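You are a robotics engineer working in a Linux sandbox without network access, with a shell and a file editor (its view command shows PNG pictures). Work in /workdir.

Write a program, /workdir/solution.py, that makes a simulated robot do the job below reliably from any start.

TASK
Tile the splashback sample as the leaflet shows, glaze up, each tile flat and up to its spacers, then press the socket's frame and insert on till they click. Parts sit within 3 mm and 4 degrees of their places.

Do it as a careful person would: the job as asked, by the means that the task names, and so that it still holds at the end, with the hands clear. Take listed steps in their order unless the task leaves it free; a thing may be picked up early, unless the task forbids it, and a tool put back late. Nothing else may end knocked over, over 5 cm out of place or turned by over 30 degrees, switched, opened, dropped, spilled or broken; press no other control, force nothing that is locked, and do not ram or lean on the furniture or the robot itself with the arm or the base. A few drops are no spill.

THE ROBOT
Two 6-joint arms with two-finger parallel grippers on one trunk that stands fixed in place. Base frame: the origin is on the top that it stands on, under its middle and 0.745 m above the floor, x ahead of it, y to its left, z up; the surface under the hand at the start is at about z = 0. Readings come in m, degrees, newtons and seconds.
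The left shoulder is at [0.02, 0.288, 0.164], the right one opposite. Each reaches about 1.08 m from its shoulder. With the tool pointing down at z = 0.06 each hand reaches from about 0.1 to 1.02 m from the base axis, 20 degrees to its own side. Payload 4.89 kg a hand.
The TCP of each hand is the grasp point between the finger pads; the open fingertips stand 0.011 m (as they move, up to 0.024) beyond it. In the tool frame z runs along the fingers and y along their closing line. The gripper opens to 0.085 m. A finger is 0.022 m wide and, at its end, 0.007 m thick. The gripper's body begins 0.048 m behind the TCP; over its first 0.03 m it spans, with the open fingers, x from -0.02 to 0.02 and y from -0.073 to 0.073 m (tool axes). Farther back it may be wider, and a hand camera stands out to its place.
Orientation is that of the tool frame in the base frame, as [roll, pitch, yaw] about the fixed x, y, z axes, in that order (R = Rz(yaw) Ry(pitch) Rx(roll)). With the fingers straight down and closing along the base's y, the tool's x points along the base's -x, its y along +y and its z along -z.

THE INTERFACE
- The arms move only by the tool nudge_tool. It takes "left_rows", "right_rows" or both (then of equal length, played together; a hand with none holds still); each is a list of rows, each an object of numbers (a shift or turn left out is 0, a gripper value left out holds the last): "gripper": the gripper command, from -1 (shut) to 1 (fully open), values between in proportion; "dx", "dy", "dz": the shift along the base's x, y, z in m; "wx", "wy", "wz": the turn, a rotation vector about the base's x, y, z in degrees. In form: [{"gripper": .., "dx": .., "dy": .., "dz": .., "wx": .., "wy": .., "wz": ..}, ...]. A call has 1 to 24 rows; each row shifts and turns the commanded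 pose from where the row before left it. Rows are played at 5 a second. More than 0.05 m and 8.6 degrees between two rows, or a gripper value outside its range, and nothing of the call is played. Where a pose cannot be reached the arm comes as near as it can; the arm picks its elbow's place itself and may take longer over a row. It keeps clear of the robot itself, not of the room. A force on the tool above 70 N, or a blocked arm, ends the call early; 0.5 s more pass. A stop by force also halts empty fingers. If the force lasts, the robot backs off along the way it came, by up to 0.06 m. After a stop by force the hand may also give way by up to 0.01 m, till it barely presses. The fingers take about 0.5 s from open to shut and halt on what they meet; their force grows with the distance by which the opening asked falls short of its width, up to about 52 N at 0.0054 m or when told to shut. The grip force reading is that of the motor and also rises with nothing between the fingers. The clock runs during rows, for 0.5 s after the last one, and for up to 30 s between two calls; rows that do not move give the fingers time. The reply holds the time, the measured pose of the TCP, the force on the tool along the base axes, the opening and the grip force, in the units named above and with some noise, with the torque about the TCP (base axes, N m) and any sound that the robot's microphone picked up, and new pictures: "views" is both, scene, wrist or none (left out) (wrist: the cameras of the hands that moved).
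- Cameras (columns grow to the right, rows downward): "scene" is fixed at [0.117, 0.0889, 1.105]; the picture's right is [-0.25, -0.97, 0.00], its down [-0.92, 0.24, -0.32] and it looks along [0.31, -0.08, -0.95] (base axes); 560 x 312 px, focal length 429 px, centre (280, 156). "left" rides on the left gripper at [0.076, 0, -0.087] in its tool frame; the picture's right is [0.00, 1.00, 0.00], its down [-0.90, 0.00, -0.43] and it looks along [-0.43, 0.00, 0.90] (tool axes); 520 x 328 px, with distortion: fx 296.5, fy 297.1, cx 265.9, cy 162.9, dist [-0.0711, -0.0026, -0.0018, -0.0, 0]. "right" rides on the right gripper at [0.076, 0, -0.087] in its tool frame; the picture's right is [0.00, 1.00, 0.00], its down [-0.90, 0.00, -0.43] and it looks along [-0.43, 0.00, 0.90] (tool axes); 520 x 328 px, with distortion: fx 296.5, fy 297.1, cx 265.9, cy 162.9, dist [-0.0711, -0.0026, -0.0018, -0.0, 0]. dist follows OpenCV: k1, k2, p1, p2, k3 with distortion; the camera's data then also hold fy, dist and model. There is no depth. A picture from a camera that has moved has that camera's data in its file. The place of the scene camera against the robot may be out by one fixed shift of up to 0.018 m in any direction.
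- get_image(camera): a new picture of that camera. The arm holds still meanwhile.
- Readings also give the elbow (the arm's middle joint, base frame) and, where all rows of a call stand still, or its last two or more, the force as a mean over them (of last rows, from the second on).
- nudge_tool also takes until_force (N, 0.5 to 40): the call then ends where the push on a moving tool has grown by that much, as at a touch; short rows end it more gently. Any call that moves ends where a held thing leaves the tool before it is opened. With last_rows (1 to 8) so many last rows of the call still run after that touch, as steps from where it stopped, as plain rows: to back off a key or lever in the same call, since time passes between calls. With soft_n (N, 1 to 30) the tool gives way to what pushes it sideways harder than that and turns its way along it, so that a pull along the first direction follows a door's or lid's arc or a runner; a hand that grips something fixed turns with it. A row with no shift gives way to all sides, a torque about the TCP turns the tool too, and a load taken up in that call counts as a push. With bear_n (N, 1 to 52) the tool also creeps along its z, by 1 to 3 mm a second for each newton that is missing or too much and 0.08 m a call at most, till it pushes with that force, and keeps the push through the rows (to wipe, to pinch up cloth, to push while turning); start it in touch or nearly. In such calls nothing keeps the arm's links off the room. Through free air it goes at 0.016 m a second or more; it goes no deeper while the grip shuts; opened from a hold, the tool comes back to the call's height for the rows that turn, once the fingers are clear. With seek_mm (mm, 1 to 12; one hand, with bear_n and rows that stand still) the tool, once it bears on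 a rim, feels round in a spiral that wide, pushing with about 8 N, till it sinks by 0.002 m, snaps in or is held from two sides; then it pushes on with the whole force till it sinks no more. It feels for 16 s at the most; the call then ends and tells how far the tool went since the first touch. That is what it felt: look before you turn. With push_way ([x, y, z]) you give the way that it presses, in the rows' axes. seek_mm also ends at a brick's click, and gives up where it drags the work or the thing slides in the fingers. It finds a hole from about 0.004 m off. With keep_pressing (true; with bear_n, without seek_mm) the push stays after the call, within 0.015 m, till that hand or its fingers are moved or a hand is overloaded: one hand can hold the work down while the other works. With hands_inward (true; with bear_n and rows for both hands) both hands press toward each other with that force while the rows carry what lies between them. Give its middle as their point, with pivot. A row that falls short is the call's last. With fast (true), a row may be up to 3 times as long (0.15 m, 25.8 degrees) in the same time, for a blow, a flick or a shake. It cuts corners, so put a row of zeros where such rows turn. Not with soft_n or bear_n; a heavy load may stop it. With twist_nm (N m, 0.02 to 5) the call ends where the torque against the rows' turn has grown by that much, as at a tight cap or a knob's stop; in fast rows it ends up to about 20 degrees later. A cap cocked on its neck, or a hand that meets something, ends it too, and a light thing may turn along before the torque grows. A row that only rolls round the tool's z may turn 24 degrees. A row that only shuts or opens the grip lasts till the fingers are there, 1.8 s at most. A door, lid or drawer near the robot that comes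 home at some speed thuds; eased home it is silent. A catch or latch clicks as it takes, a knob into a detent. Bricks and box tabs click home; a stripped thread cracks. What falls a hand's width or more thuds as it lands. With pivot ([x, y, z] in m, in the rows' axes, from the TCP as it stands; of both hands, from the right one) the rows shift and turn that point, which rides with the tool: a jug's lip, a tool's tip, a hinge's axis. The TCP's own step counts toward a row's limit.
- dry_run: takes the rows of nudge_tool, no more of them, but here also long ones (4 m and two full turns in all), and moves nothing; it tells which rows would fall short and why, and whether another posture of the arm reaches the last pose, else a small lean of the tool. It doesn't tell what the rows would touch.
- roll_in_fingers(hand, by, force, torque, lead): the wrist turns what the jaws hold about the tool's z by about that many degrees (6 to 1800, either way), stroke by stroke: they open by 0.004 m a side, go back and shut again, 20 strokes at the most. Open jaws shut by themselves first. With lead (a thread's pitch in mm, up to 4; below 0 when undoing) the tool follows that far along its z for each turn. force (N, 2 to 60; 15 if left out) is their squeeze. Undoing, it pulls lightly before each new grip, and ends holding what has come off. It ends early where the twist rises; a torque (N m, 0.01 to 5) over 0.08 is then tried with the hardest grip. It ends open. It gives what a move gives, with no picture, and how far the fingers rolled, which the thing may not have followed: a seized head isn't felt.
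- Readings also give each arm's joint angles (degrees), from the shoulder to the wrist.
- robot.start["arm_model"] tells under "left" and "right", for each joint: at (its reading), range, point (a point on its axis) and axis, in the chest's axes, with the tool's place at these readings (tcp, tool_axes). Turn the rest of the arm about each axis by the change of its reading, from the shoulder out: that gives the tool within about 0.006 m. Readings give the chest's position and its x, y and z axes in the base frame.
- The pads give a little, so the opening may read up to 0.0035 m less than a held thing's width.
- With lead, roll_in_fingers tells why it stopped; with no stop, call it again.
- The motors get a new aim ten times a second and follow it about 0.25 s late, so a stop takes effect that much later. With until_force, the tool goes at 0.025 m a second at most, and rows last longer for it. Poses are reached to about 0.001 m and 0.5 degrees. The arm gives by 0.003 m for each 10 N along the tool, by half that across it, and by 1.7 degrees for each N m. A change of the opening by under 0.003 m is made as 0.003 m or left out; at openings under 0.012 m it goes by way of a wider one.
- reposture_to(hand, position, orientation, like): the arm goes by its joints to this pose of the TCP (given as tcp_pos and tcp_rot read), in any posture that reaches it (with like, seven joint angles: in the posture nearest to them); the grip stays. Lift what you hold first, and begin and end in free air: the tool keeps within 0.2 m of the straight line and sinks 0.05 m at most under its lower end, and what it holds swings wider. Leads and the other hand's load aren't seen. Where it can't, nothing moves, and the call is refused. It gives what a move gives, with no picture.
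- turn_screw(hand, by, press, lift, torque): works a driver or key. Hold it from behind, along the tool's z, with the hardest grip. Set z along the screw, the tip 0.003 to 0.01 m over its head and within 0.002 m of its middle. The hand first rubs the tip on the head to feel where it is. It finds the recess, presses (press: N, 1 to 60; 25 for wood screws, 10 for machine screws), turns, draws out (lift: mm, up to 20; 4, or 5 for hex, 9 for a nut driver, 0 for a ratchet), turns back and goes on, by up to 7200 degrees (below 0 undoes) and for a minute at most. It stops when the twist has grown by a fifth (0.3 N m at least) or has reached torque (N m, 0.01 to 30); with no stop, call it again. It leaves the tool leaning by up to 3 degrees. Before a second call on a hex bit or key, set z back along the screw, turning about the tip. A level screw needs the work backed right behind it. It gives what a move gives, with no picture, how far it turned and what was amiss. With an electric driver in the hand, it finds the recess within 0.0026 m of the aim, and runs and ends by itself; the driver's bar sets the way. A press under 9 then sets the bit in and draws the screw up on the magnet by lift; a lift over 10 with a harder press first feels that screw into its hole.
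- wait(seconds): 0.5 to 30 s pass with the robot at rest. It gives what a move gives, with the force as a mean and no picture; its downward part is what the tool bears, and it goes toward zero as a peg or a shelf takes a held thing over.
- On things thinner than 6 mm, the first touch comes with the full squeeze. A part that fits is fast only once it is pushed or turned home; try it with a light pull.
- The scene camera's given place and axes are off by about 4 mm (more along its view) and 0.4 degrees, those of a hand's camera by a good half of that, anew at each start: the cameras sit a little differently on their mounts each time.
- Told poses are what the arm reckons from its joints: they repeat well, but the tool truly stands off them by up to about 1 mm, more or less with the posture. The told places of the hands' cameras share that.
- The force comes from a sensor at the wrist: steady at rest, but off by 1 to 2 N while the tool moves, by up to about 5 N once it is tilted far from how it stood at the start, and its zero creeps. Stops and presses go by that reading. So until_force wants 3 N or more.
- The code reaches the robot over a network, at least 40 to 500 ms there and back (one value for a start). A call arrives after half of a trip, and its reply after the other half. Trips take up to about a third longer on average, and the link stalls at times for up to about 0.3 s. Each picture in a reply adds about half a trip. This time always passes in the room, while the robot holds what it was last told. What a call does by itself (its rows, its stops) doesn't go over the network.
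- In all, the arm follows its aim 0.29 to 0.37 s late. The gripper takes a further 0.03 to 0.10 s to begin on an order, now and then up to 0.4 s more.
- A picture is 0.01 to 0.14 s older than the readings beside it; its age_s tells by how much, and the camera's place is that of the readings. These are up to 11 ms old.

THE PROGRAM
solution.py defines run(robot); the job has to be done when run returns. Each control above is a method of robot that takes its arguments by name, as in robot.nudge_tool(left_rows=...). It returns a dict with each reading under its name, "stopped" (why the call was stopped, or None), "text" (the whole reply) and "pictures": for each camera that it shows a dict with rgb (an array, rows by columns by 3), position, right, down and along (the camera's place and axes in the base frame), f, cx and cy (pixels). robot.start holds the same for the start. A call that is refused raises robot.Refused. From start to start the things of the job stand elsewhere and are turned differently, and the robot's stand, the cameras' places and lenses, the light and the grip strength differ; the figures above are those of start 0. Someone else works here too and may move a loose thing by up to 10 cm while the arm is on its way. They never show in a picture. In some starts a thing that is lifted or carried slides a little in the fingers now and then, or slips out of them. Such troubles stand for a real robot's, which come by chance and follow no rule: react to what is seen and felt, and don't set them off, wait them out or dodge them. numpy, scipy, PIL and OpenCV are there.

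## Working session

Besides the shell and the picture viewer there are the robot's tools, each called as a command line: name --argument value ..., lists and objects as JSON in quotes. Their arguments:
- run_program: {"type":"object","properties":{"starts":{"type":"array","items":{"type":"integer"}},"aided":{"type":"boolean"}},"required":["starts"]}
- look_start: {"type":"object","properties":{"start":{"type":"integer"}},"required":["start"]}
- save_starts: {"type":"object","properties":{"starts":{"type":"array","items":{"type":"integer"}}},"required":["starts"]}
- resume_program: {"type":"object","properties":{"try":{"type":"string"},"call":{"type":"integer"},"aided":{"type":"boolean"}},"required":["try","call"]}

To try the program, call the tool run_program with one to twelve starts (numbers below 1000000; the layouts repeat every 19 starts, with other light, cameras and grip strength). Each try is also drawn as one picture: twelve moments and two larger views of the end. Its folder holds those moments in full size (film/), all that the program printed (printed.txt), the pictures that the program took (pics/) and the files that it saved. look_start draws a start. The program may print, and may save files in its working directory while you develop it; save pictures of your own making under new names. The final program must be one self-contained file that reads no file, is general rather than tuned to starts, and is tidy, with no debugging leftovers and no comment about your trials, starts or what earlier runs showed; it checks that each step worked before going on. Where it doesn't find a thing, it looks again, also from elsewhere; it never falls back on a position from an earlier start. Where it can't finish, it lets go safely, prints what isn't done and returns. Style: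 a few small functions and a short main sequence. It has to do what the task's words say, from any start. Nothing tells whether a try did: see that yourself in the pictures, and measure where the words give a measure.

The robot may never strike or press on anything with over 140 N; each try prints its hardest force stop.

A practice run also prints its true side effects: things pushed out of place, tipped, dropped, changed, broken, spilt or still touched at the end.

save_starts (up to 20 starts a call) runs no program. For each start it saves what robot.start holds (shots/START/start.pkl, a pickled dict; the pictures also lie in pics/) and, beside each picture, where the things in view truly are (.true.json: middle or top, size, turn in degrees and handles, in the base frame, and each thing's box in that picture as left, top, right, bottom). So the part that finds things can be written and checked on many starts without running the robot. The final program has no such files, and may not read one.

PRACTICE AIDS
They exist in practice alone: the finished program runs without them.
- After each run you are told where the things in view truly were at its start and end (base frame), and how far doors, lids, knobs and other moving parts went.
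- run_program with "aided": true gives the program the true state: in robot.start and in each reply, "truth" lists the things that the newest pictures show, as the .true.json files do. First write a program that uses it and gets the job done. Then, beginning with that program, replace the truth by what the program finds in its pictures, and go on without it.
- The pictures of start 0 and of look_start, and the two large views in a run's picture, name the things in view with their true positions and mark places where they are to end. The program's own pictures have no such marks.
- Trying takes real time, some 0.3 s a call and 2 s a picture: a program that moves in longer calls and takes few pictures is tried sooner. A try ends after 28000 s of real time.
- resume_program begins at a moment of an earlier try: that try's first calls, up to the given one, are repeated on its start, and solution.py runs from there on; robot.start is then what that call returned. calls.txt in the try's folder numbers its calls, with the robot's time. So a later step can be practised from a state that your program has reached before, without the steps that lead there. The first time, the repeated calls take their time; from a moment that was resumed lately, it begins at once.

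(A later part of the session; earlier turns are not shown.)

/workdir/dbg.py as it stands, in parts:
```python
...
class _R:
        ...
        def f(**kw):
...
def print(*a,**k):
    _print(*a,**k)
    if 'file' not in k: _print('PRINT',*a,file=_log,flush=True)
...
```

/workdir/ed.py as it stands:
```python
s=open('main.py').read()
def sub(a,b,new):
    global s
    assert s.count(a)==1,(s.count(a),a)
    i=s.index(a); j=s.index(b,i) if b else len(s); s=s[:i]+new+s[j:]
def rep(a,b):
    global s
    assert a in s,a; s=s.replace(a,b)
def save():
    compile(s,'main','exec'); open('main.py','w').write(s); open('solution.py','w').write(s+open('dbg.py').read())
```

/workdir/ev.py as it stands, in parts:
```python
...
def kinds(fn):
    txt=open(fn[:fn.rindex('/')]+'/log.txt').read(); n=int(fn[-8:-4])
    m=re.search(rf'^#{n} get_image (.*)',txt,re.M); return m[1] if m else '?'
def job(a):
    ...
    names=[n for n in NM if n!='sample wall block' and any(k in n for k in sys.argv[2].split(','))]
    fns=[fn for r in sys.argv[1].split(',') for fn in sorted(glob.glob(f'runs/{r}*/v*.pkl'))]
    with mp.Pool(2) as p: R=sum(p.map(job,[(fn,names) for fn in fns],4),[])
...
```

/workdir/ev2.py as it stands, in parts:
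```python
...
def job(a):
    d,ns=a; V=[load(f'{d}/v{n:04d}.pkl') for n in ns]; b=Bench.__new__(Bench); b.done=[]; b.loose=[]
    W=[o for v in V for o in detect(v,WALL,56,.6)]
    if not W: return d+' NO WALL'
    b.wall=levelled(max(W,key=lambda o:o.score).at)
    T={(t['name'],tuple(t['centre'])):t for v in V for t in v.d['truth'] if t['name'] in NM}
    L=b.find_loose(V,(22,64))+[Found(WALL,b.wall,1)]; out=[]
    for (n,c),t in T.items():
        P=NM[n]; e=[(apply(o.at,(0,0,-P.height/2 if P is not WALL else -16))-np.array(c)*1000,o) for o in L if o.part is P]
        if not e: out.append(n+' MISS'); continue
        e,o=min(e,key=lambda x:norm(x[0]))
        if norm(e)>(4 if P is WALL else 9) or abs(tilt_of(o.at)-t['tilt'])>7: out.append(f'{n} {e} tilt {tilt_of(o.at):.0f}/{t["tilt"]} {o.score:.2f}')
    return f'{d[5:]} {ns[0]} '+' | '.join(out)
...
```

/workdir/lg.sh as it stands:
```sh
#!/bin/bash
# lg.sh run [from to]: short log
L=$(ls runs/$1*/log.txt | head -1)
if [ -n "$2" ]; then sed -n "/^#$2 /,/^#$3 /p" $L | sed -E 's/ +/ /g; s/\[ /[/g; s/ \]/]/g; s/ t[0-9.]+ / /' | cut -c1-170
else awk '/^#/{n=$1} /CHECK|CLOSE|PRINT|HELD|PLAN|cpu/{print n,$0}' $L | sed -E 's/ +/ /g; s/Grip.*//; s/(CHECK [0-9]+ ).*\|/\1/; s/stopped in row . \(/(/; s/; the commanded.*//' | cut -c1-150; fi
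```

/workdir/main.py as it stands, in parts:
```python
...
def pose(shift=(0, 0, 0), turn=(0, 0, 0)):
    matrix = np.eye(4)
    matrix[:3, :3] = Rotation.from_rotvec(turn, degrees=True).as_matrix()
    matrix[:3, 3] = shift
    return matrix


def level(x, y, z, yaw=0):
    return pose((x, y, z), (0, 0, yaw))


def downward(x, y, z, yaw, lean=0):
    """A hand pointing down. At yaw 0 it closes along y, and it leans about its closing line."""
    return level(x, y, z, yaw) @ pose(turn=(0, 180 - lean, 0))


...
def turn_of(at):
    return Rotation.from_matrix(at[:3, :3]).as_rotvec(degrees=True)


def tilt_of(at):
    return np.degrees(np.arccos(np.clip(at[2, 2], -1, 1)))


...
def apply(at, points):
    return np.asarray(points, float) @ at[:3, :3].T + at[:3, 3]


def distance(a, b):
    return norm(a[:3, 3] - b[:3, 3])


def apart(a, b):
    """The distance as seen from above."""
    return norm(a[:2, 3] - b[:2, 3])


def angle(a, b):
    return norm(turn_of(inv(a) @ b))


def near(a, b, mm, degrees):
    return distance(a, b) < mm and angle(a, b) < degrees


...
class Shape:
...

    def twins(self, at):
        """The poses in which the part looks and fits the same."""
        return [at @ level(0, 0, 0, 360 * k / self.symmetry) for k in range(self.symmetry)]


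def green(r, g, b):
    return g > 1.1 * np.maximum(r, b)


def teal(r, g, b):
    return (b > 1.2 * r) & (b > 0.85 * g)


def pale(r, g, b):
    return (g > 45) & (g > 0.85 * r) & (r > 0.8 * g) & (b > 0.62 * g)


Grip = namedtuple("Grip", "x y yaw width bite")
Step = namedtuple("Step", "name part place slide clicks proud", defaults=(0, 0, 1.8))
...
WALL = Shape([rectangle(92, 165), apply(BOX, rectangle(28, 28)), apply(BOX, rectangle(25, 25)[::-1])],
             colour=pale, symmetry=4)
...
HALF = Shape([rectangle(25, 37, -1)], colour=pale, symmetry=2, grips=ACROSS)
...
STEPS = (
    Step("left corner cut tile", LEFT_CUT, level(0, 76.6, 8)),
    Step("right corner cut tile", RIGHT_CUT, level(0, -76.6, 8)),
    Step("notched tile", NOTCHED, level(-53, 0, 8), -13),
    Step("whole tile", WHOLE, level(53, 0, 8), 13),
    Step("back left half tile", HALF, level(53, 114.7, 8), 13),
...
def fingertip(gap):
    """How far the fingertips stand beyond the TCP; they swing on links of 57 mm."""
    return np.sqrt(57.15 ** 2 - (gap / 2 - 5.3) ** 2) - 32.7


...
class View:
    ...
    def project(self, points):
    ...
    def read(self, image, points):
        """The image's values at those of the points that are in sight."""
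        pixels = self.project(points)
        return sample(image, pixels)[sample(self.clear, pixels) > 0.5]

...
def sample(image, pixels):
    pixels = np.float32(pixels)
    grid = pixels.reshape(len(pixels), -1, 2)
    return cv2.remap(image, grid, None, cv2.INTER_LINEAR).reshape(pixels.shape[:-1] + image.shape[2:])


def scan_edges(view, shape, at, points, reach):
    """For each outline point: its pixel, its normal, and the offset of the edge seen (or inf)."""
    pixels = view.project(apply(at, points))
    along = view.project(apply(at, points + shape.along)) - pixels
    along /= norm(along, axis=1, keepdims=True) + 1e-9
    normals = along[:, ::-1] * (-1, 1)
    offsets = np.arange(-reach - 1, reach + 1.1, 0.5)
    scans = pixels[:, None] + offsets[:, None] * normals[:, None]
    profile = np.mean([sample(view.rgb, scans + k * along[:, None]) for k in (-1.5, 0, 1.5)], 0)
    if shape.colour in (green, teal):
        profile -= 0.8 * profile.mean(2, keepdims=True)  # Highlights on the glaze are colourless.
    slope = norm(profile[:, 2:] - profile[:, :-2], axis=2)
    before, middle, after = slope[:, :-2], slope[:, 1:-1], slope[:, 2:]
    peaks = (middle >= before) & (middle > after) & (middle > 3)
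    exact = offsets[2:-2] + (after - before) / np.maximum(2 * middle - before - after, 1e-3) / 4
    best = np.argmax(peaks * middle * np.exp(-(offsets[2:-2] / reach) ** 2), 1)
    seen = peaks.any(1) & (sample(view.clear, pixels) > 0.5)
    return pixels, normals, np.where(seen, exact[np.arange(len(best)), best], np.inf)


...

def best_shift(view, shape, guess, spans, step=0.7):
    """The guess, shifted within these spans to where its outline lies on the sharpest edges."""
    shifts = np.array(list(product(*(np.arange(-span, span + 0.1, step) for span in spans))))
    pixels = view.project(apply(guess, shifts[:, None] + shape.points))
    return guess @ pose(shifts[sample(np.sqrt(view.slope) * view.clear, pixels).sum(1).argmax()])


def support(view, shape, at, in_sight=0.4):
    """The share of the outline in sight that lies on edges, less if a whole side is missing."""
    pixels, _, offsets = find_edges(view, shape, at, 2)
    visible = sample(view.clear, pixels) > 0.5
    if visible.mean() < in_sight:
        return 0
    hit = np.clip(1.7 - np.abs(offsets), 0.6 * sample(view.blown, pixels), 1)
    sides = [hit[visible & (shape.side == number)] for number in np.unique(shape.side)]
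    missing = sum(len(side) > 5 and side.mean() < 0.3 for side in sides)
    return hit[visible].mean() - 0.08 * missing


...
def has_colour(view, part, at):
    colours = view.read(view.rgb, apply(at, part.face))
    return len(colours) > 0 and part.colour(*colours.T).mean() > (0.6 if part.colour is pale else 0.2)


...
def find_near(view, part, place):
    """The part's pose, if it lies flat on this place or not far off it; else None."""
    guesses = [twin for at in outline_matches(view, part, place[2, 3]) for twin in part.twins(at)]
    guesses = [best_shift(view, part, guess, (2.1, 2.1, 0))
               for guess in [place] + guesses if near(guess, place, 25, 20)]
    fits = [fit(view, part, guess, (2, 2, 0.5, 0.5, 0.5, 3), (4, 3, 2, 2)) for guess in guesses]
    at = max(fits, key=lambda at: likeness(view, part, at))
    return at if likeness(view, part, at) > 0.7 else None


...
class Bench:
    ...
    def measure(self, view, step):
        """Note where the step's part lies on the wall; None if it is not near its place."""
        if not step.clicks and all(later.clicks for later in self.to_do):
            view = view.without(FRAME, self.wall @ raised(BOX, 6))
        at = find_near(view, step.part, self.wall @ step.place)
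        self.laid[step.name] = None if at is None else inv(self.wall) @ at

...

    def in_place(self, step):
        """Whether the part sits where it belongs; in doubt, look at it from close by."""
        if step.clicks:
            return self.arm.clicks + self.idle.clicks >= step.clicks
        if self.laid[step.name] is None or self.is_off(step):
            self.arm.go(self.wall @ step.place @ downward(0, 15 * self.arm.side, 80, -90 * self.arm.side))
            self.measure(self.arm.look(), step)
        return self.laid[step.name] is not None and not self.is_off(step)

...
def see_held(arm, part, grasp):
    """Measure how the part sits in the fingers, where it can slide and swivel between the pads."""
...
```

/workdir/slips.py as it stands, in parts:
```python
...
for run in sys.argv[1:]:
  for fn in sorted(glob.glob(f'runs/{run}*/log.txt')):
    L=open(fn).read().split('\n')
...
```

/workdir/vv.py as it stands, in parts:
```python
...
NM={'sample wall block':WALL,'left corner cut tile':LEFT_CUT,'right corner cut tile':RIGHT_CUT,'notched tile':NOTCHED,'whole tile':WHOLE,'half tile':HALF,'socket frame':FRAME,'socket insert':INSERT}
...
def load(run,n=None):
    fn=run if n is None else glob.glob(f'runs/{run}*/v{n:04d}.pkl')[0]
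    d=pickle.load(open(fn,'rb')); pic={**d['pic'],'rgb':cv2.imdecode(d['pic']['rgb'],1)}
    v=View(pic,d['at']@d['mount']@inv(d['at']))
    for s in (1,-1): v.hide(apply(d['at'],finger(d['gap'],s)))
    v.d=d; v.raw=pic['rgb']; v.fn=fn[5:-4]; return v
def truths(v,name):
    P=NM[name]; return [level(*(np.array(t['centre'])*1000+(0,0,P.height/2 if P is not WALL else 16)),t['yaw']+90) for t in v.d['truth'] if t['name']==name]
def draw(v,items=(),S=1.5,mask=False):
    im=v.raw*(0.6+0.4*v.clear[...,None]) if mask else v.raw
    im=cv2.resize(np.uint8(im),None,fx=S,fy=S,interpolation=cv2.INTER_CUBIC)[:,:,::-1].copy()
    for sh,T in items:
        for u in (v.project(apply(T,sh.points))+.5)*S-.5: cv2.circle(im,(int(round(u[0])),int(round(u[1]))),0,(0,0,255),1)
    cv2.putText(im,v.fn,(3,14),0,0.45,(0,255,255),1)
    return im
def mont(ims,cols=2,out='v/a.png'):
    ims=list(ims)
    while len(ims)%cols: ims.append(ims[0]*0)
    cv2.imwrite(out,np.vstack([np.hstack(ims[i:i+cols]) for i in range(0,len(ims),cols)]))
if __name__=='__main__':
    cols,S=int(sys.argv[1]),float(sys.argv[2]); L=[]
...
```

```bash
cd /workdir && ./lg.sh 016_start24 57 81 | grep -v "^ see"| cut -c1-140; ./lg.sh 016_start24 135 147| grep -v "^ see"| cut -c1-140; ./lg.sh 016_start28 101 112| grep -v "^ see"| cut -c1-140
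```

```text
#57 get_image look<see_held
 TRUE left corner cut tile (0.378, 0.136, 0.086) -90.0 0
 HELD LEFT_CUT -0.4 76.3 34.0 / 0.1 -0.0 -0.0 slid -0.1 -0.5 -0.6 / -0.0 -0.0 -0.0
#58 go<settle<lay l2 [378.4 133.4 108.5] [-180. -0.1 90.1] F [0.1 -0.3 -1.1] g 50.1 50.5 
#59 settle<lay l2 [378.4 133.4 108.4] [-180. -0.1 90.1] F [0.1 -0.3 -1.1] g 50.1 50.7 
#60 settle<lay l2 [378.3 134.5 108.] [-180. -0.1 90.1] F [0.1 -0.4 -1.4] g 50.1 50.5 
#61 settle<lay l2 [377.2 134.6 108.9] [-180. -0.1 90.1] F [0.2 -0.2 -0.9] g 50.1 50.4 
#62 settle<lay l2 [377.4 133.5 108.3] [-180. -0.1 90.1] F [-0.1 -0.1 -1.2] g 50.1 50.6 
#63 feel<lay l24 {'until_force': 4} [377.9 133.4 79.2] [-180. -0.1 90.1] F [-0.3 0.1 -0.8] g 50.1 51.2 
#64 feel<lay l3 {'until_force': 4} [377.9 133.3 78.9] [179.9 -0.1 90.1] F [-0.1 0. -0.3] g 50.1 50.9 STOP row 2 (left hand): touch the 
#65 get_image look<see_held
 TRUE left corner cut tile (0.378, 0.136, 0.06) -90.0 0
 HELD LEFT_CUT -0.4 76.5 10.3 / -5.0 -0.1 -1.1 slid -0.5 0.6 2.4 / -5.1 -0.0 -1.1
#66 go<settle<lay l2 [377.7 131.7 83.9] [179.9 -4.1 91.] F [-2. -0.8 4.8] g 50.1 51.1 
#67 settle<lay l2 [377.8 131.7 83.9] [180. -4.2 91.] F [-3.9 -1.1 5.7] g 50.1 50.6 
#68 settle<lay l2 [377.8 131.9 82.9] [-179.9 -4.4 91.1] F [-5. -3.8 7.6] g 50.1 50.8 
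#69 settle<lay l2 [377.8 132. 82.4] [-179.8 -4.7 91.2] F [-5.2 -4.1 7.3] g 50.1 50.5 
#70 settle<lay l2 [378.3 132.1 82.2] [-179.8 -5. 90.8] F [-5. -4. 7.9] g 50.1 50.9 
#71 feel<lay l8 {'until_force': 4} [378.2 132.6 79.4] [-179.7 -5.4 90.7] F [-3.2 -1. 1.9] g 50.1 51.6 STOP row 5 (left hand): touch the 
#72 lay l3 {'bear_n': 8, 'seek_mm': 3} [371.6 138. 78.8] [179.1 -6.3 90.4] F [-4.1 0.9 -1.1] g 50.1 51.6 {'the left tool went since the firs
#73 get_image look<see_held
 TRUE sample wall block (0.374, 0.063, 0.04) -88.0 0
 TRUE left corner cut tile (0.372, 0.142, 0.061) -89.0 1
 HELD LEFT_CUT -6.4 80.3 8.4 / 1.2 -0.9 0.8 slid 0.1 -2.4 -2.2 / -0.0 -0.0 1.8
#74 go<settle<lay l2 [379. 135.7 79.9] [179.7 -5.7 87.9] F [-2.9 5. -5.1] g 50.1 51.1 
#75 settle<lay l2 [379.2 134.8 80.8] [179.7 -5.1 87.9] F [0. 3.8 -4.4] g 50.1 51.4 
#76 settle<lay l2 [379.1 133.8 83.5] [-179.8 -5. 87.8] F [-0.5 0.4 -1.2] g 50.1 50.5 
#77 settle<lay l2 [378. 133.8 82.5] [-179.8 -5.1 88.3] F [0.1 -0.1 -0.2] g 50.1 51.5 
#78 settle<lay l2 [378.5 134. 82.8] [179.8 -5. 89.] F [1.3 0.1 0.] g 50.1 51.1 
#79 feel<lay l7 {'until_force': 4} [379.1 133.8 82.3] [179.9 -5.1 89.2] F [0.9 -0.1 -0.2] g 50.1 51.4 STOP row 4 (left hand): touch the 
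#80 lay l3 {'bear_n': 8, 'seek_mm': 3} [379. 135.1 78.2] [-179.7 -6.1 88.2] F [0. -0.3 1.] g 50.1 50.8 STOP row 3 (left hand): it sank and b
#81 get_image look<see_held
#135 get_image look<see_held
 TRUE right corner cut tile (0.376, -0.013, 0.086) -88.0 0
 HELD RIGHT_CUT 0.1 -76.7 34.7 / 0.0 0.1 -0.2 slid 0.1 0.0 0.5 / 0.0 0.0 -0.1
#136 go<settle<lay r2 [376.2 -9.9 107.7] [179.9 -0.1 -87.9] F [0.7 -1.1 -1.2] g 50.1 50.9 
#137 feel<lay r24 {'until_force': 4} [376.4 -10.3 81.4] [179.9 -0.1 -87.9] F [0.5 -0.8 -0.6] g 50.1 51.2 STOP row 24 (right hand): touch th 
#138 lay r3 {'bear_n': 8, 'seek_mm': 3} [369.5 -13. 77.7] [179.7 0.4 -88.3] F [-5.2 2.9 8.4] g 50.4 51.1 {'the right tool went since the fir
#139 get_image look<see_held
 TRUE sample wall block (0.369, 0.062, 0.04) -90.0 0
 TRUE left corner cut tile (0.368, 0.139, 0.06) -90.0 0
 TRUE right corner cut tile (0.369, -0.017, 0.06) -89.0 0
 HELD RIGHT_CUT -7.3 -79.7 8.9 / 0.4 0.3 -0.9 slid -0.4 -0.8 0.9 / 0.0 -0.0 -0.3
#140 go<settle<lay r2 [376.1 -11.1 77.5] [179.7 0.2 -86.3] F [-4.9 -1.4 2.5] g 50.4 51.4 
#141 settle<lay r2 [376.1 -10.9 77.6] [179.8 -0.1 -86.2] F [-3.8 -3.8 0.1] g 50.4 51.6 
#142 settle<lay r2 [376.1 -10.7 77.7] [179.9 -0.2 -86.2] F [-2.6 -5. -3.7] g 50.4 51.1 
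#143 settle<lay r2 [375.9 -9.3 80.] [179.6 -0.2 -86.2] F [-2.7 -2.7 -2.9] g 50.4 51.5 
#144 settle<lay r2 [377.3 -8.7 82.] [-179.6 -0.2 -86.3] F [0.5 -0.9 -0.1] g 50.4 51.2 
#145 feel<lay r7 {'until_force': 4} [377.7 -8.7 81.3] [-179.6 -0.1 -86.4] F [0.5 -1.1 1.3] g 50.4 51.5 STOP row 4 (right hand): touch the 
#146 lay r3 {'bear_n': 8, 'seek_mm': 3} [376.2 -11.1 77.6] [179.4 0.4 -86.8] F [1.7 -2.7 2.7] g 50.1 50.8 STOP row 3 (right hand): it sank a
#147 get_image look<see_held
#101 get_image look<see_held
 TRUE right corner cut tile (0.427, -0.016, 0.084) -90.0 3
 HELD RIGHT_CUT -0.9 -77.1 32.0 / 4.3 0.2 0.4 slid -0.2 -0.7 -2.1 / 4.0 -0.0 0.2
#102 go<settle<lay r2 [427.9 -11.9 107.7] [-179.5 -4.1 -90.6] F [-0.2 -0.1 -1.7] g 50.0 44.0 
#103 settle<lay r2 [428. -11.8 107.5] [180. -4.3 -90.6] F [-0.7 -0.2 -2.] g 50.0 43.8 
#104 settle<lay r2 [428. -11.8 107.4] [180. -4.3 -90.6] F [-0.9 -0.2 -1.9] g 50.0 44.4 
#105 settle<lay r2 [427.9 -12. 108.1] [-179.8 -3.6 -90.6] F [-0.1 0.2 -2.4] g 50.0 43.9 
#106 settle<lay r2 [427.9 -12. 107.8] [-179.8 -3.6 -90.6] F [-0.3 0.2 -2.6] g 50.0 43.9 
#107 feel<lay r24 {'until_force': 4} [428. -12.2 84.3] [-179.8 -3.6 -90.6] F [-0.1 0.6 -1.5] g 50.0 44.4 STOP row 22 (right hand): touch th 
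#108 lay r3 {'bear_n': 8, 'seek_mm': 3} [426.8 -15.7 80.2] [-178.5 -4.5 -89.6] F [13.4 10.9 3.] g 50.0 44.2 {'the right tool went since the 
#109 get_image look<see_held
 TRUE sample wall block (0.427, 0.059, 0.04) -90.0 0
 TRUE right corner cut tile (0.427, -0.02, 0.06) -90.0 1
 HELD RIGHT_CUT -1.3 -81.1 8.2 / -0.5 -1.5 0.3 slid -0.2 -0.2 0.1 / 0.0 -0.0 -0.5
#110 go<settle<lay r2 [426.9 -15.9 79.9] [-180. -4.5 -89.9] F [6.3 -2. -0.4] g 50.0 44.0 
PRINT right corner cut tile: the right hand fell short of its goal
#111 feel<let_go r24 {'until_force': 4} [426.9 -15.8 79.9] [-179.9 -4.4 -89.9] F [-0.6 0. -0.2] g 50.0 43.7 STOP row 2 (right hand): touch t
#112 jaws<let_go r2 [426.9 -15.9 79.9] [-179.9 -4.4 -89.9] F [-0.5 0. -0.2] g 55.2 0.0 
```

```bash
cd /workdir && cat > crop.py <<'EOF'
from vv import *
def crop(v,P,ats,centre,R,N=400):
    c=v.project(centre); S=N/2/R
    im=cv2.warpAffine(v.raw[:,:,::-1],np.float32([[S,0,N/2-S*c[0]],[0,S,N/2-S*c[1]]]),(N,N),flags=cv2.INTER_CUBIC)
    for at,col in zip(ats,((0,0,255),(255,0,0))):
        for u in (v.project(apply(at,P.points))-c)*S+N/2: cv2.circle(im,(int(round(u[0])),int(round(u[1]))),1,col,-1)
    cv2.putText(im,v.fn,(3,14),0,0.45,(0,255,255),1); return im
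def logged(run,n,name):
    import re
    txt=open(glob.glob(f'runs/{run}*/log.txt')[0]).read(); i=txt.index(f'#{n} get_image')
    m=re.search(rf'see \S+ {name} \S+ at (.*) / (.*)',txt[i:]); return pose(list(map(float,m[1].split())),list(map(float,m[2].split())))
if __name__=='__main__':
    L=[]
    for a in sys.argv[1:]:
        run,n,name,x,y,R=a.split(':'); v=load(run,int(n)); at=logged(run,int(n),name)
        L.append(crop(v,getattr(M,name),[at],apply(at,(float(x),float(y),0)),float(R)))
    mont(L,min(4,len(L)))
EOF
python3 crop.py 016_start24:65:LEFT_CUT:0:45:150 016_start1:466:LEFT_CUT:0:20:160 016_start24:163:RIGHT_CUT:0:0:110 016_start24:308:HALF:0:10:150; ./lg.sh 016_start24 302 308 | cut -c1-120
```

```text
#302 dry r every row is in reach
 PLAN right ('front left half tile', 0, 0) 0.4 22.0 59
#303 go<approach<pick r10 [255. 421. 105.1] [179.7 0. -90.] F [0.2 -1.4 0.1] g 85.1 0.0 
#304 get_image look<approach<pick
#305 jaws<pick r2 [254.7 421. 104.5] [179.7 0. -90.] F [0.4 -1.3 -0.2] g 59.1 0.1 
#306 go<pick r2 [255.6 421. 104.6] [-179.8 0. -90.] F [0.3 -1.3 0.1] g 59.1 0.0 
#307 feel<pick r11 {'until_force': 6} [255.8 419.1 53.9] [-179.8 0. -90.] F [0.2 -0.4 0.2] g 59.1 0.0 
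#308 get_image look<pick
```

View /workdir/v/a.png

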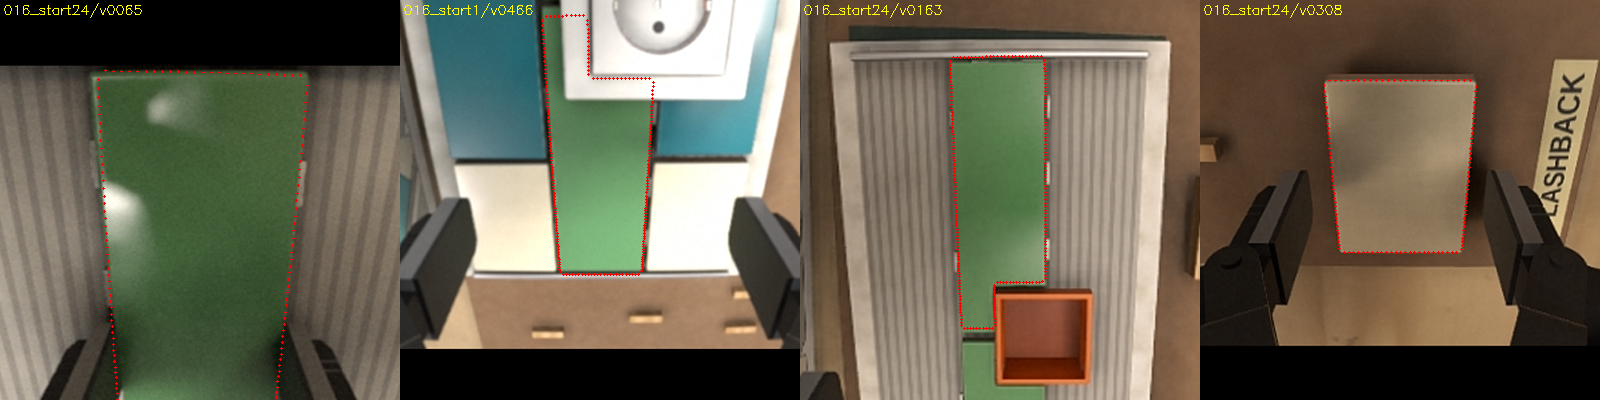

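```bash
cd /workdir && ./lg.sh 016_start28 274 281 | cut -c1-130;  ./lg.sh 016_start28 315 323 | cut -c1-130; grep -E "^#.*get_image.*survey" runs/016_start0/log.txt | sed -n 6,15p | cut -d' ' -f1 | tr '\n' ' '; python3 - <<'EOF'
from crop import *
v=load('016_start24',308); at=logged('016_start24',308,'HALF'); print(np.median(v.read(v.rgb,apply(at,HALF.face)),0),has_colour(v,HALF,at))
import glob
n=sorted(int(x[-8:-4]) for x in glob.glob('runs/016_start0/v*.pkl')); n=[k for k in n if k>143][:5]
mont([draw(load('016_start0',k),S=1) for k in (n[0],n[2],n[3])]+[draw(load('016_start28',k),S=1) for k in (317,321,349)],3)
EOF
```

```text
#274 settle<pick r2 [305.1 420.9 54.4] [180. -0.1 -90.2] F [-0.8 0.3 -0.6] g 58.8 0.0 
#275 settle<pick r2 [305.4 420.2 54.5] [180. -0.1 -90.2] F [-0.9 1. -0.2] g 58.8 0.2 
#276 feel<pick r9 {'until_force': 5} [305.3 420.1 39.] [180. -0.1 -90.2] F [-0.1 0. -0.1] g 58.8 0.1 
#277 jaws<pick r2 [305.3 420. 39.1] [179.9 -0.1 -90.2] F [0. -0.3 0.3] g 50.0 39.5 
#278 pick r4 [305.1 420.1 53.7] [180. -0.1 -90.2] F [0.1 -0.2 -1.2] g 50.0 38.9 
#279 go<pick r3 [305.2 420.4 105.3] [180. -0.1 -90.2] F [0.9 0.8 -1.3] g 50.0 39.6 
#280 go<lay r8 [341.2 261.9 105.3] [-179.9 0.1 -90.2] F [-0.1 0.5 -0.2] g 40.8 0.0 STOP row 5 (right hand): the held thing left th
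PRINT front left half tile: stopped in row 5 (right hand): the held thing left the tool; the commanded pose is now the measured on
#281 jaws<let_go r2 [341. 262.1 105.3] [-179.8 0. -90.2] F [-0.2 0.5 0.] g 46.0 0.1 
#315 dry l every row is in reach
 PLAN left ('front left half tile', 0, 0) 0.4 8.8 59
#316 go<approach<pick l9 [328.1 319.8 104.6] [-169. 1. 95.1] F [0.8 0.3 0.2] g 84.8 0.1 
#317 get_image look<approach<pick
#318 jaws<pick l2 [328.2 319.8 104.6] [-169. 0.9 95.1] F [0.5 0.2 0.1] g 58.8 0.1 
#319 go<pick l2 [330.2 320.2 104.4] [-167.3 -1.7 95.1] F [0.8 0.2 0.5] g 58.8 0.1 
#320 feel<pick l11 {'until_force': 6} [329.6 320.7 52.8] [-167.3 -1.7 95.1] F [0.5 0.7 0.5] g 58.8 0.1 
#321 get_image look<pick
 TRUE half tile (0.344, 0.283, 0.013) -98.0 0
 see pick<install HALF -0.18 at 324.2 324.5 21.2 / 1.1 12.9 6.2
PRINT front left half tile: it is no longer where it was seen
#322 jaws<let_go l2 [329.7 320.8 52.8] [-166.8 -1.5 95.1] F [0.5 0.6 0.2] g 64.0 0.1 
#323 rise<let_go l5 [329.7 320.5 150.1] [-167.1 -1.5 95.1] F [0.9 0.2 -0.2] g 64.0 0.0 
#156 #159 #162 #165 #168 #184 #187 #190 #193 #196 [142.1 121.   91.8] False
```

View /workdir/v/a.png

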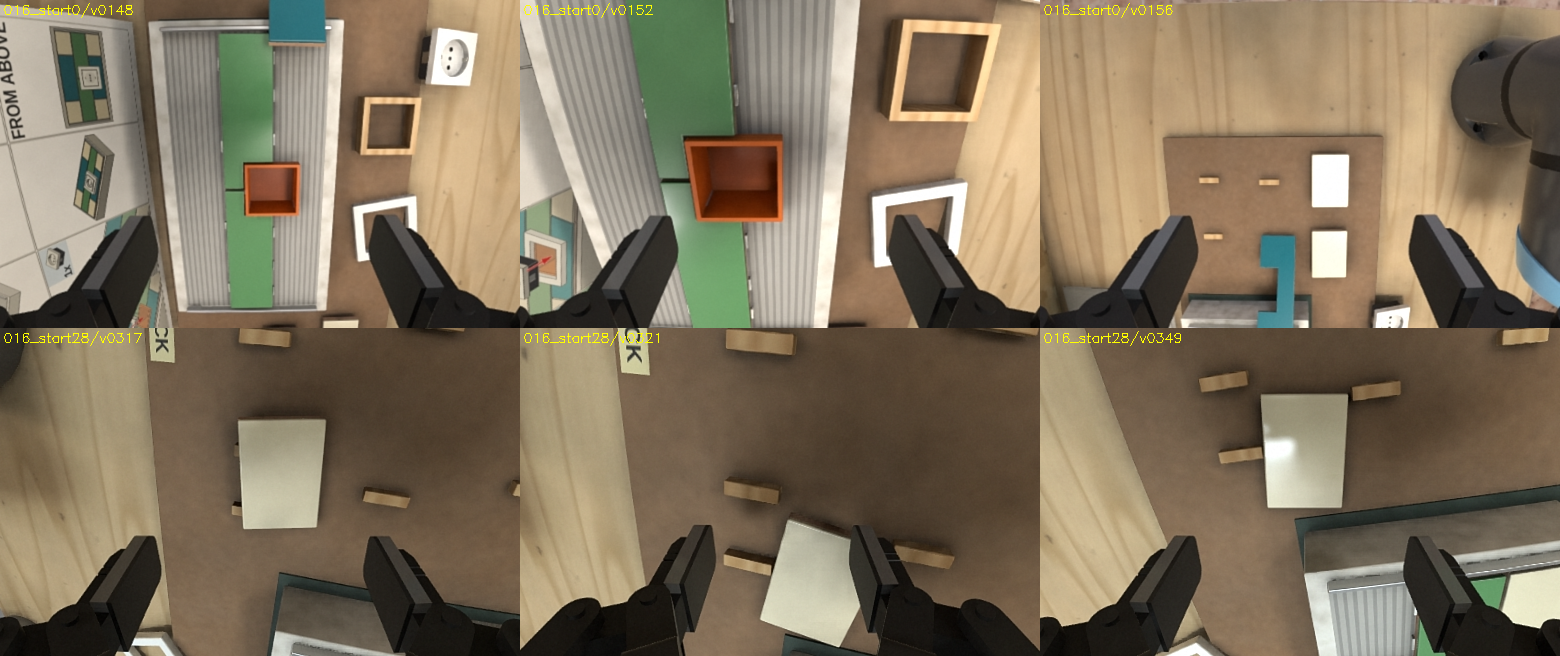

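```bash
cd /workdir && cat > ev3.py <<'EOF'
"""laid and held measurements against the truth"""
from vv import *
import re, multiprocessing as mp, collections
cv2.setNumThreads(1)
def P6(a,b): return pose(list(map(float,a.split())),list(map(float,b.split())))
def laid(a):
    d,n,kind,wall,frame=a; v=load(f'{d}/v{n:04d}.pkl'); out=[]
    b=Bench.__new__(Bench); b.wall=wall; b.laid={}; b.done=list(STEPS[:9 if frame else 1])
    for st in STEPS:
        name=[k for k in NM if NM[k] is st.part][0]
        for T in truths(v,name):
            T=min(st.part.twins(T),key=lambda t:angle(t,wall))
            if near(T,wall@st.place,20,15) and abs((T-wall@st.place)[2,3])<3 and (kind=='far' or apart(T,v.d['at'])<35 and not st.clicks):
                b.measure(v,st); m=b.laid[st.name]
                out.append((kind,name,v.fn,None if m is None else np.r_[(wall@m-T)[:3,3],turn_of(inv(T)@wall@m)[2]]))
    return out
def held(a):
    d,n,key,gi,lean=a; v=load(f'{d}/v{n:04d}.pkl'); st=[s for s in STEPS if s.name==key][0]; P=st.part; name=[k for k in NM if NM[k] is P][0]
    TT=list(zip(truths(v,name),[t for t in v.d['truth'] if t['name']==name]))
    g=P.grips[gi]
    if not TT or abs(v.d['gap']-g.width)>4 or gi or lean: return []
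    T,t=min(TT,key=lambda t:distance(t[0],v.d['at']))
    gr,T=min(((downward(g.x,g.y,-g.bite,g.yaw+fl)@level(0,0,-fingertip(g.width)),tw) for fl in (0,180) for tw in P.twins(T)),key=lambda x:angle(x[1]@x[0],v.d['at']))
    class A: at=v.d['at']; look=lambda:v; holds=lambda:True
    at=A.at@inv(see_held(A,P,gr))
    return [('held',name,v.fn,np.r_[(at-T)[:3,3],tilt_of(at)-t['tilt']])]
if __name__=='__main__':
    J,H=[],[]
    for d in [d for r in sys.argv[1].split(',') for d in sorted(glob.glob(f'runs/{r}*'))]:
        L=open(d+'/log.txt').read().split('\n'); frame=False
        for i,l in enumerate(L):
            if m:=re.search(r"PLAN \w+ \('(.*)', (\d+), (\S+)\)",l): key=(m[1],int(m[2]),int(m[3]))
            if 'heard' in l and 'snap' in l: frame=True
            if m:=re.search(r'see track_wall WALL \S+ at (.*) / (.*)',l): wall=P6(m[1],m[2])
            if m:=re.match(r'#(\d+) get_image look<(\w+)',l):
                if m[2]=='see_held': H.append((d,int(m[1]),*key))
                if m[2]=='in_place': J.append((d,int(m[1]),'close',wall,frame))
                if m[2]=='inspect' and 'jaws' in L[i-1]:
                    w=re.search(r'see track_wall WALL \S+ at (.*) / (.*)','\n'.join(L[i:i+30])); J.append((d,int(m[1]),'far',P6(w[1],w[2]),frame))
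    with mp.Pool(2) as p: R=(sum(p.map(laid,J[::int(sys.argv[3]) if len(sys.argv)>3 else 1],2),[]) if 'l' in sys.argv[2] else [])+(sum(p.map(held,H,2),[]) if 'h' in sys.argv[2] else [])
    for k in sorted({r[:2] for r in R}):
        S=[r for r in R if r[:2]==k]; E=np.array([r[3] for r in S if r[3] is not None])
        bad=[r for r in S if r[3] is None or np.abs(r[3]).max()>2]
        print(*k,len(S),'unseen',len(S)-len(E),'bad',len(bad),'rms',np.sqrt((E**2).mean(0)),*[f'{r[2][2:]}{r[3]}'.replace('_start','_').replace('/v0',':') for r in bad[:2]])
EOF
time python3 ev3.py 014,016 lh
```

```text
close half tile 3 unseen 0 bad 0 rms [0.2 0.3 1.  0.2]
close left corner cut tile 15 unseen 0 bad 2 rms [0.3 1.7 0.5 0.3] 6_27:421[ 0.4  4.2  0.1 -0.5] 6_30:415[-0.2  4.  -1.  -0.3]
close notched tile 4 unseen 0 bad 0 rms [0.5 0.6 0.5 0.3]
close right corner cut tile 8 unseen 0 bad 3 rms [0.5 2.4 0.5 0.2] 6_1:413[ 1.1 -2.7  0.4  0.3] 6_24:540[ 0.6 -2.2 -0.4 -0.3]
close whole tile 8 unseen 0 bad 0 rms [0.5 1.  0.8 0.1]
far half tile 229 unseen 0 bad 7 rms [0.8 1.  1.  0.3] 6_1:291[ 1.3  2.   0.5 -0. ] 6_1:366[ 1.6  2.1  0.3 -0.1]
far left corner cut tile 146 unseen 1 bad 28 rms [0.7 1.9 0.9 0.3] 4_1:478[ 0.7  4.8  0.7 -0.1] 4_1:485[ 0.7  3.8  0.8 -0. ]
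far notched tile 109 unseen 0 bad 3 rms [0.7 1.  1.  0.3] 4_1:355[0.4 3.4 0.6 0.1] 4_1:380[ 0.1  3.9  0.5 -0.1]
far right corner cut tile 129 unseen 6 bad 33 rms [0.8 1.5 0.8 0.5] 4_1:478[ 0.8 -3.1  0.7  0. ] 4_1:485[ 0.9 -3.1  0.9  0.2]
far socket frame 30 unseen 0 bad 0 rms [0.5 0.6 0.9 0.2]
far socket insert 6 unseen 0 bad 0 rms [0.4 0.6 1.2 0.7]
far whole tile 94 unseen 0 bad 10 rms [0.8 1.3 1.  0.2] 4_1:508[ 1.2 -2.1  0.1 -0.3] 6_24:453[ 0.2  2.2 -1.3  0. ]
held half tile 48 unseen 0 bad 0 rms [0.5 0.5 0.8 0.3]
held left corner cut tile 21 unseen 0 bad 2 rms [0.5 0.8 0.7 1.4] 6_24:065[-0.7  1.   2.1  5.4] 6_30:057[-0.5  2.9  0.5  3.6]
held notched tile 14 unseen 0 bad 0 rms [0.6 0.3 0.6 0.4]
held right corner cut tile 18 unseen 0 bad 2 rms [0.5 1.9 0.7 1.7] 6_1:097[ 0.2 -4.5  1.1  4.6] 6_30:109[ 0.5 -6.1  1.   5.1]
held socket frame 12 unseen 0 bad 0 rms [0.3 0.3 0.7 0.3]
held socket insert 10 unseen 0 bad 0 rms [0.3 0.4 0.8 0.6]
held whole tile 12 unseen 0 bad 0 rms [0.4 0.5 0.9 0.2]
real	1m41.222s
user	3m18.895s
sys	0m0.499s
```

```bash
cd /workdir && cp main.py main_016.py && python3 - <<'EOF'
from ed import *
sub("def green(","Grip = ",'''def green(r, g, b):
    return g - 0.75 * r - 0.35 * b


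def teal(r, g, b):
    return b - 1.2 * r


def pale(r, g, b):
    return np.min([g - 45, 4 * g - 3 * r, 5 * r - 4 * g, 2 * b - g], 0)


''')
rep('''    if shape.colour in (green, teal):
        profile -= 0.8 * profile.mean(2, keepdims=True)  # Highlights on the glaze are colourless.
    slope = norm(profile[:, 2:] - profile[:, :-2], axis=2)
''','''    slope = shape.contrast(profile[:, :-2], profile[:, 2:])
''')
rep("(middle > 3)","(middle > 2.5)")
rep('''    def twins(self, at):''','''    def contrast(self, inside, outside):
        """How much of an edge lies between the colours; a glaze ends where its hue fades."""
        if self.colour in (green, teal):
            return np.maximum(self.colour(*np.moveaxis(inside - outside, -1, 0)), 0)
        return norm(inside - outside, axis=-1)

    def twins(self, at):''')
sub("def best_shift(","def support(",'''def sharpness(view, shape, at, shifts=np.zeros((1, 3))):
    """How sharp the edges under the outline are, for each of its shifts."""
    def pixels(inset):
        return view.project(apply(at, shifts[:, None] + shape.points + inset * shape.inward))

    if shape.colour in (green, teal):
        inset = distance(at, view.camera) / view.focal[0]
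        edges = shape.contrast(sample(view.rgb, pixels(inset)), sample(view.rgb, pixels(-inset)))
    else:
        edges = sample(view.slope, pixels(0))
    return (np.sqrt(edges) * sample(view.clear, pixels(0))).mean(1)


def best_shift(view, shape, guess, spans, step=0.7):
    """The guess, shifted within these spans to where its outline lies on the sharpest edges."""
    shifts = np.array(list(product(*(np.arange(-span, span + 0.1, step) for span in spans))))
    return guess @ pose(shifts[sharpness(view, shape, guess, shifts).argmax()])


''')
rep("part.colour(*colours.T).mean()","np.mean(part.colour(*colours.T) > 0)")
rep("best_shift(view, part, guess, (2.1, 2.1, 0))","best_shift(view, part, guess, (2.1, 3.5, 0))")
rep("(2, 2, 0.5, 0.5, 0.5, 3), (4, 3, 2, 2))","(2, 2, 0.5, 0.5, 0.5, 3), (3, 2, 2))")
save()
EOF
time python3 ev3.py 014,016 lh
```

```text
close half tile 3 unseen 0 bad 0 rms [0.2 0.3 1.  0.2]
close left corner cut tile 15 unseen 2 bad 6 rms [0.4 1.9 0.6 0.4] 6_1:411[0.4 2.7 0.8 0.2] 6_1:466[0.5 2.4 0.9 0.1]
close notched tile 4 unseen 0 bad 1 rms [0.4 1.7 0.6 0.3] 6_1:370[ 0.3  3.2 -0.3  0.3]
close right corner cut tile 8 unseen 0 bad 0 rms [0.6 1.  0.5 0.3]
close whole tile 8 unseen 0 bad 0 rms [0.5 0.6 0.7 0.1]
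far half tile 229 unseen 0 bad 7 rms [0.8 1.  0.9 0.3] 6_1:291[ 1.3  2.   0.5 -0. ] 6_1:366[ 1.6  2.1  0.3 -0.1]
far left corner cut tile 146 unseen 12 bad 41 rms [0.6 1.8 0.8 0.4] 4_1:115[0.6 2.  0.5 0.1] 4_1:146[0.7 2.  0.4 0.1]
far notched tile 109 unseen 50 bad 50 rms [0.7 0.8 0.7 0.5] 4_1:146None 4_1:225None
far right corner cut tile 129 unseen 11 bad 24 rms [0.8 1.3 0.8 0.5] 4_1:438None 4_3:443[-0.2 -3.  -0.7  1.1]
far socket frame 30 unseen 0 bad 0 rms [0.4 0.6 0.9 0.2]
far socket insert 6 unseen 0 bad 0 rms [0.4 0.6 1.2 0.7]
far whole tile 94 unseen 0 bad 4 rms [0.8 1.1 1.  0.3] 6_1:326[ 0.9  3.   0.6 -0.2] 6_30:325[ 1.   2.2 -0.8  0.1]
held half tile 48 unseen 0 bad 0 rms [0.5 0.5 0.8 0.3]
held left corner cut tile 21 unseen 0 bad 0 rms [0.5 0.4 0.4 0.3]
held notched tile 14 unseen 0 bad 0 rms [0.6 0.3 0.7 0.4]
held right corner cut tile 18 unseen 0 bad 1 rms [0.4 0.5 1.  0.8] 4_1:102[ 0.2 -0.4  3.9  3.2]
held socket frame 12 unseen 0 bad 0 rms [0.3 0.3 0.7 0.3]
held socket insert 10 unseen 0 bad 0 rms [0.3 0.4 0.8 0.6]
held whole tile 12 unseen 0 bad 0 rms [0.4 0.5 0.9 0.2]
real	1m44.699s
user	3m25.643s
sys	0m0.337s
```

```bash
cd /workdir && cat > ml.py <<'EOF'
from crop import *
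L=[]
for a in sys.argv[1:]:
    run,n,i=a.split(':'); v=load('01'+run.replace('_','_start'),int(n)); st=STEPS[int(i)]; P=st.part; name=[k for k in NM if NM[k] is P][0]
    W=truths(v,'sample wall block')[0]; T=min(truths(v,name),key=lambda t:distance(t,W@st.place))
    fr=any(abs(t[2,3]-74)<3 for t in truths(v,'socket frame'))
    b=Bench.__new__(Bench); b.wall=W; b.laid={}; b.done=list(STEPS[:9 if fr else 1]); got=[]
    old=M.likeness
    def lk(view,part,at,*x):
        r=old(view,part,at,*x); got.append((at,round(support(view,part,at),2),round(r,2))); return r
    M.likeness=lk; b.measure(v,st); M.likeness=old; at=got[-1][0]
    print(a,f(inv(T)@at),*got[-1][1:])
    L.append(crop(v,P,[at],T[:3,3],np.abs(v.project(apply(T,P.points))-v.project(T[:3,3])).max()*1.15))
mont(L,min(4,len(L)))
EOF
python3 ml.py 4_1:146:2 4_1:115:0 6_1:411:0 6_1:370:2 4_1:438:1 4_3:443:1 6_1:326:3 6_27:421:0
```

```text
4_1:146:2 0.6 1.1 -0.1 / -0.2 -0.1 -0.2 0.69 0.69
4_1:115:0 0.6 2.3 0.0 / 0.9 0.0 0.1 1.0 1.0
6_1:411:0 0.3 3.1 0.5 / -0.0 0.1 0.3 0.82 0.82
6_1:370:2 0.3 3.2 -0.4 / -0.9 0.0 0.3 0.78 0.78
4_1:438:1 0.8 0.3 -0.1 / -0.1 -0.0 0.8 0.54 0.54
4_3:443:1 -0.3 -2.3 -0.0 / -0.1 -0.1 1.1 0.84 0.84
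6_1:326:3 1.1 3.6 -0.4 / 0.1 0.4 -0.1 0.78 0.78
6_27:421:0 0.5 3.9 0.0 / 0.0 0.1 -0.6 0.91 0.91
```

View /workdir/v/a.png

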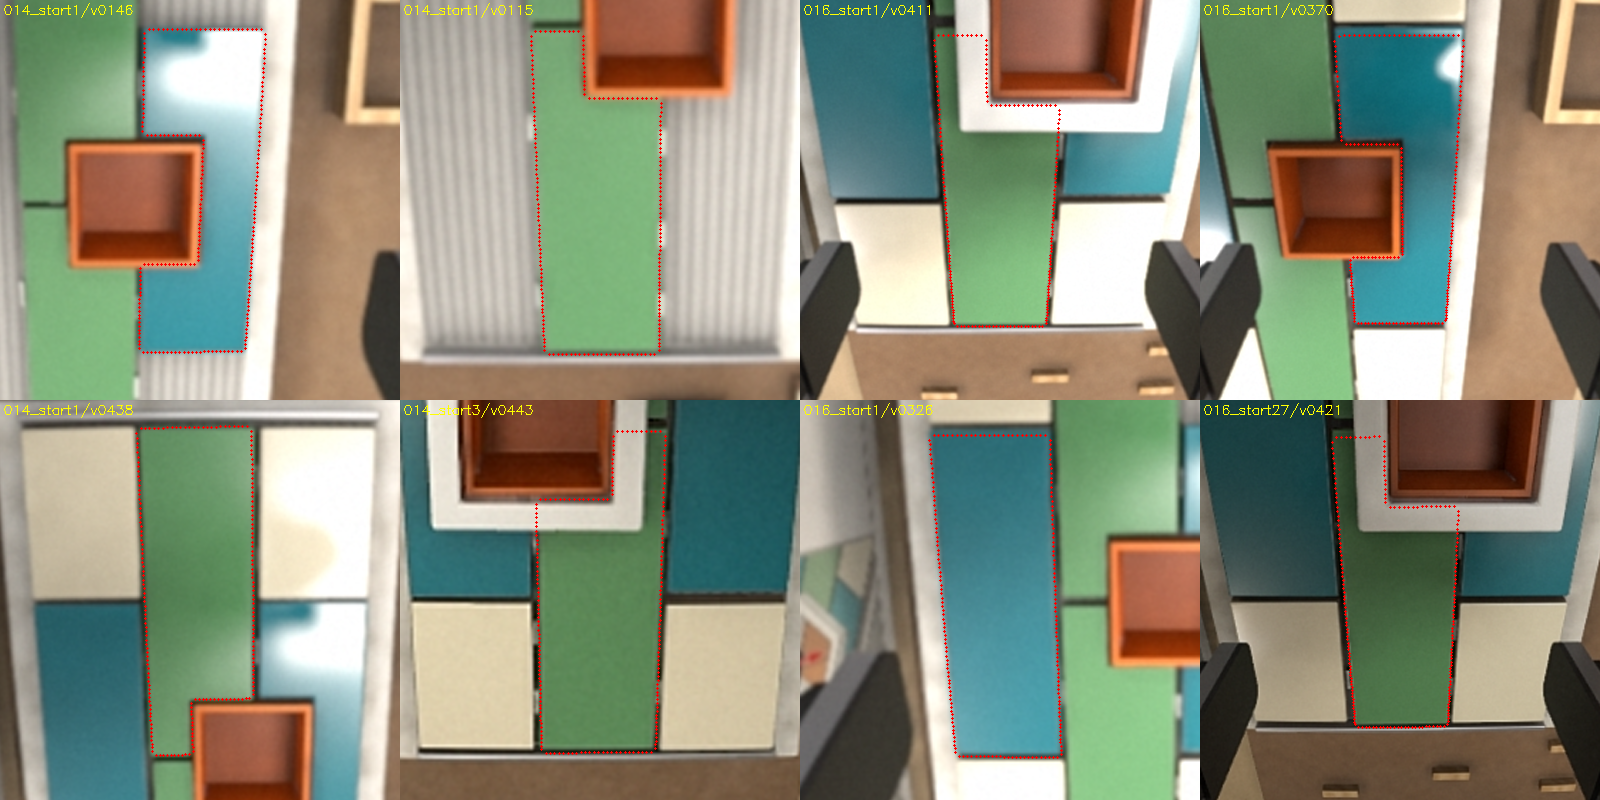

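```bash
cd /workdir && for w in 0.1 0.25; do python3 - $w <<'EOF'
from ed import *
import sys
sub("    def contrast(","    def twins(",'''    def contrast(self, inside, outside):
        """How much of an edge lies between the colours; a glaze ends mainly where its hue does."""
        change = norm(inside - outside, axis=-1)
        if self.colour not in (green, teal):
            return change
        hues = np.maximum(self.colour(*np.moveaxis([inside, outside], -1, 0)), 0)
        return np.maximum(hues[0] - hues[1] + %s * change, 0)

'''%sys.argv[1])
save()
EOF
python3 ev3.py 014,016 lh 2 | grep -E "cut|notch|whole" | cut -c1-130; echo; done
```

```text
close left corner cut tile 6 unseen 0 bad 0 rms [0.3 0.9 0.5 0.4]
close notched tile 2 unseen 0 bad 0 rms [0.7 0.2 0.2 0.2]
close right corner cut tile 6 unseen 0 bad 0 rms [0.5 0.9 0.6 0.2]
close whole tile 1 unseen 0 bad 0 rms [0.1 0.8 1.3 0.1]
far left corner cut tile 83 unseen 4 bad 33 rms [0.7 1.8 1.  0.3] 4_1:082[ 0.3  2.9  0.2 -0. ] 4_1:146[ 0.7  3.   0.1 -0. ]
far notched tile 64 unseen 12 bad 14 rms [1.1 0.8 1.  0.2] 4_3:284None 4_3:363None
far right corner cut tile 75 unseen 0 bad 6 rms [0.8 1.1 1.  0.2] 4_3:409[-0.3 -2.7 -0.7  0.4] 6_27:207[-0.3 -2.9 -1.3  0.1]
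far whole tile 57 unseen 4 bad 4 rms [0.7 0.9 1.2 0.2] 6_24:313None 6_24:345None
held left corner cut tile 21 unseen 0 bad 0 rms [0.5 0.4 0.8 0.3]
held notched tile 14 unseen 0 bad 1 rms [0.8 0.4 0.8 0.7] 6_1:137[ 1.2 -0.3  1.2  2.3]
held right corner cut tile 18 unseen 0 bad 1 rms [0.5 1.4 0.5 1.2] 6_24:135[ 0.2 -5.7  0.7  4.9]
held whole tile 12 unseen 0 bad 6 rms [0.4 0.5 2.  0.2] 6_24:234[ 0.1 -0.5 -2.2  0.3] 6_24:239[-0.8 -0.2 -2.3  0.1]

close left corner cut tile 6 unseen 0 bad 2 rms [0.3 2.1 0.6 0.4] 6_24:538[-0.2  2.3 -0.4  0.2] 6_30:415[-0.2  4.1 -0.9 -0.2]
close notched tile 2 unseen 0 bad 0 rms [0.6 0.1 0.2 0.2]
close right corner cut tile 6 unseen 0 bad 1 rms [0.6 1.5 0.7 0.2] 6_1:413[ 1.1 -2.8  0.5  0.3]
close whole tile 1 unseen 0 bad 0 rms [0.1 0.9 1.5 0.1]
far left corner cut tile 83 unseen 1 bad 35 rms [0.7 2.2 1.  0.3] 4_1:082[0.4 3.1 0.3 0. ] 4_1:146[0.7 3.1 0.1 0. ]
far notched tile 64 unseen 1 bad 3 rms [1.1 0.8 1.1 0.4] 4_1:600[2.  1.5 0.7 0.7] 4_1:646[ 2.2 -0.9  1.2  0.9]
far right corner cut tile 75 unseen 0 bad 16 rms [0.8 1.6 1.  0.3] 4_1:364[ 1.4 -2.1 -0.7  0.5] 4_1:554[ 0.7 -2.9  1.1  0.5]
far whole tile 57 unseen 1 bad 2 rms [0.7 0.9 1.2 0.2] 6_24:313None 6_24:453[ 0.   2.2 -0.9  0.2]
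held left corner cut tile 21 unseen 0 bad 0 rms [0.5 0.4 0.8 0.3]
held notched tile 14 unseen 0 bad 0 rms [0.8 0.4 0.7 0.4]
held right corner cut tile 18 unseen 0 bad 3 rms [0.5 1.8 0.7 1.7] 4_1:098[-0.  -5.3  2.   4.6] 6_0:105[ 0.2 -3.5  1.2  3.2]
held whole tile 12 unseen 0 bad 6 rms [0.4 0.5 1.9 0.2] 6_24:234[ 0.1 -0.4 -2.2  0.3] 6_24:239[-0.8 -0.2 -2.3  0.1]
```

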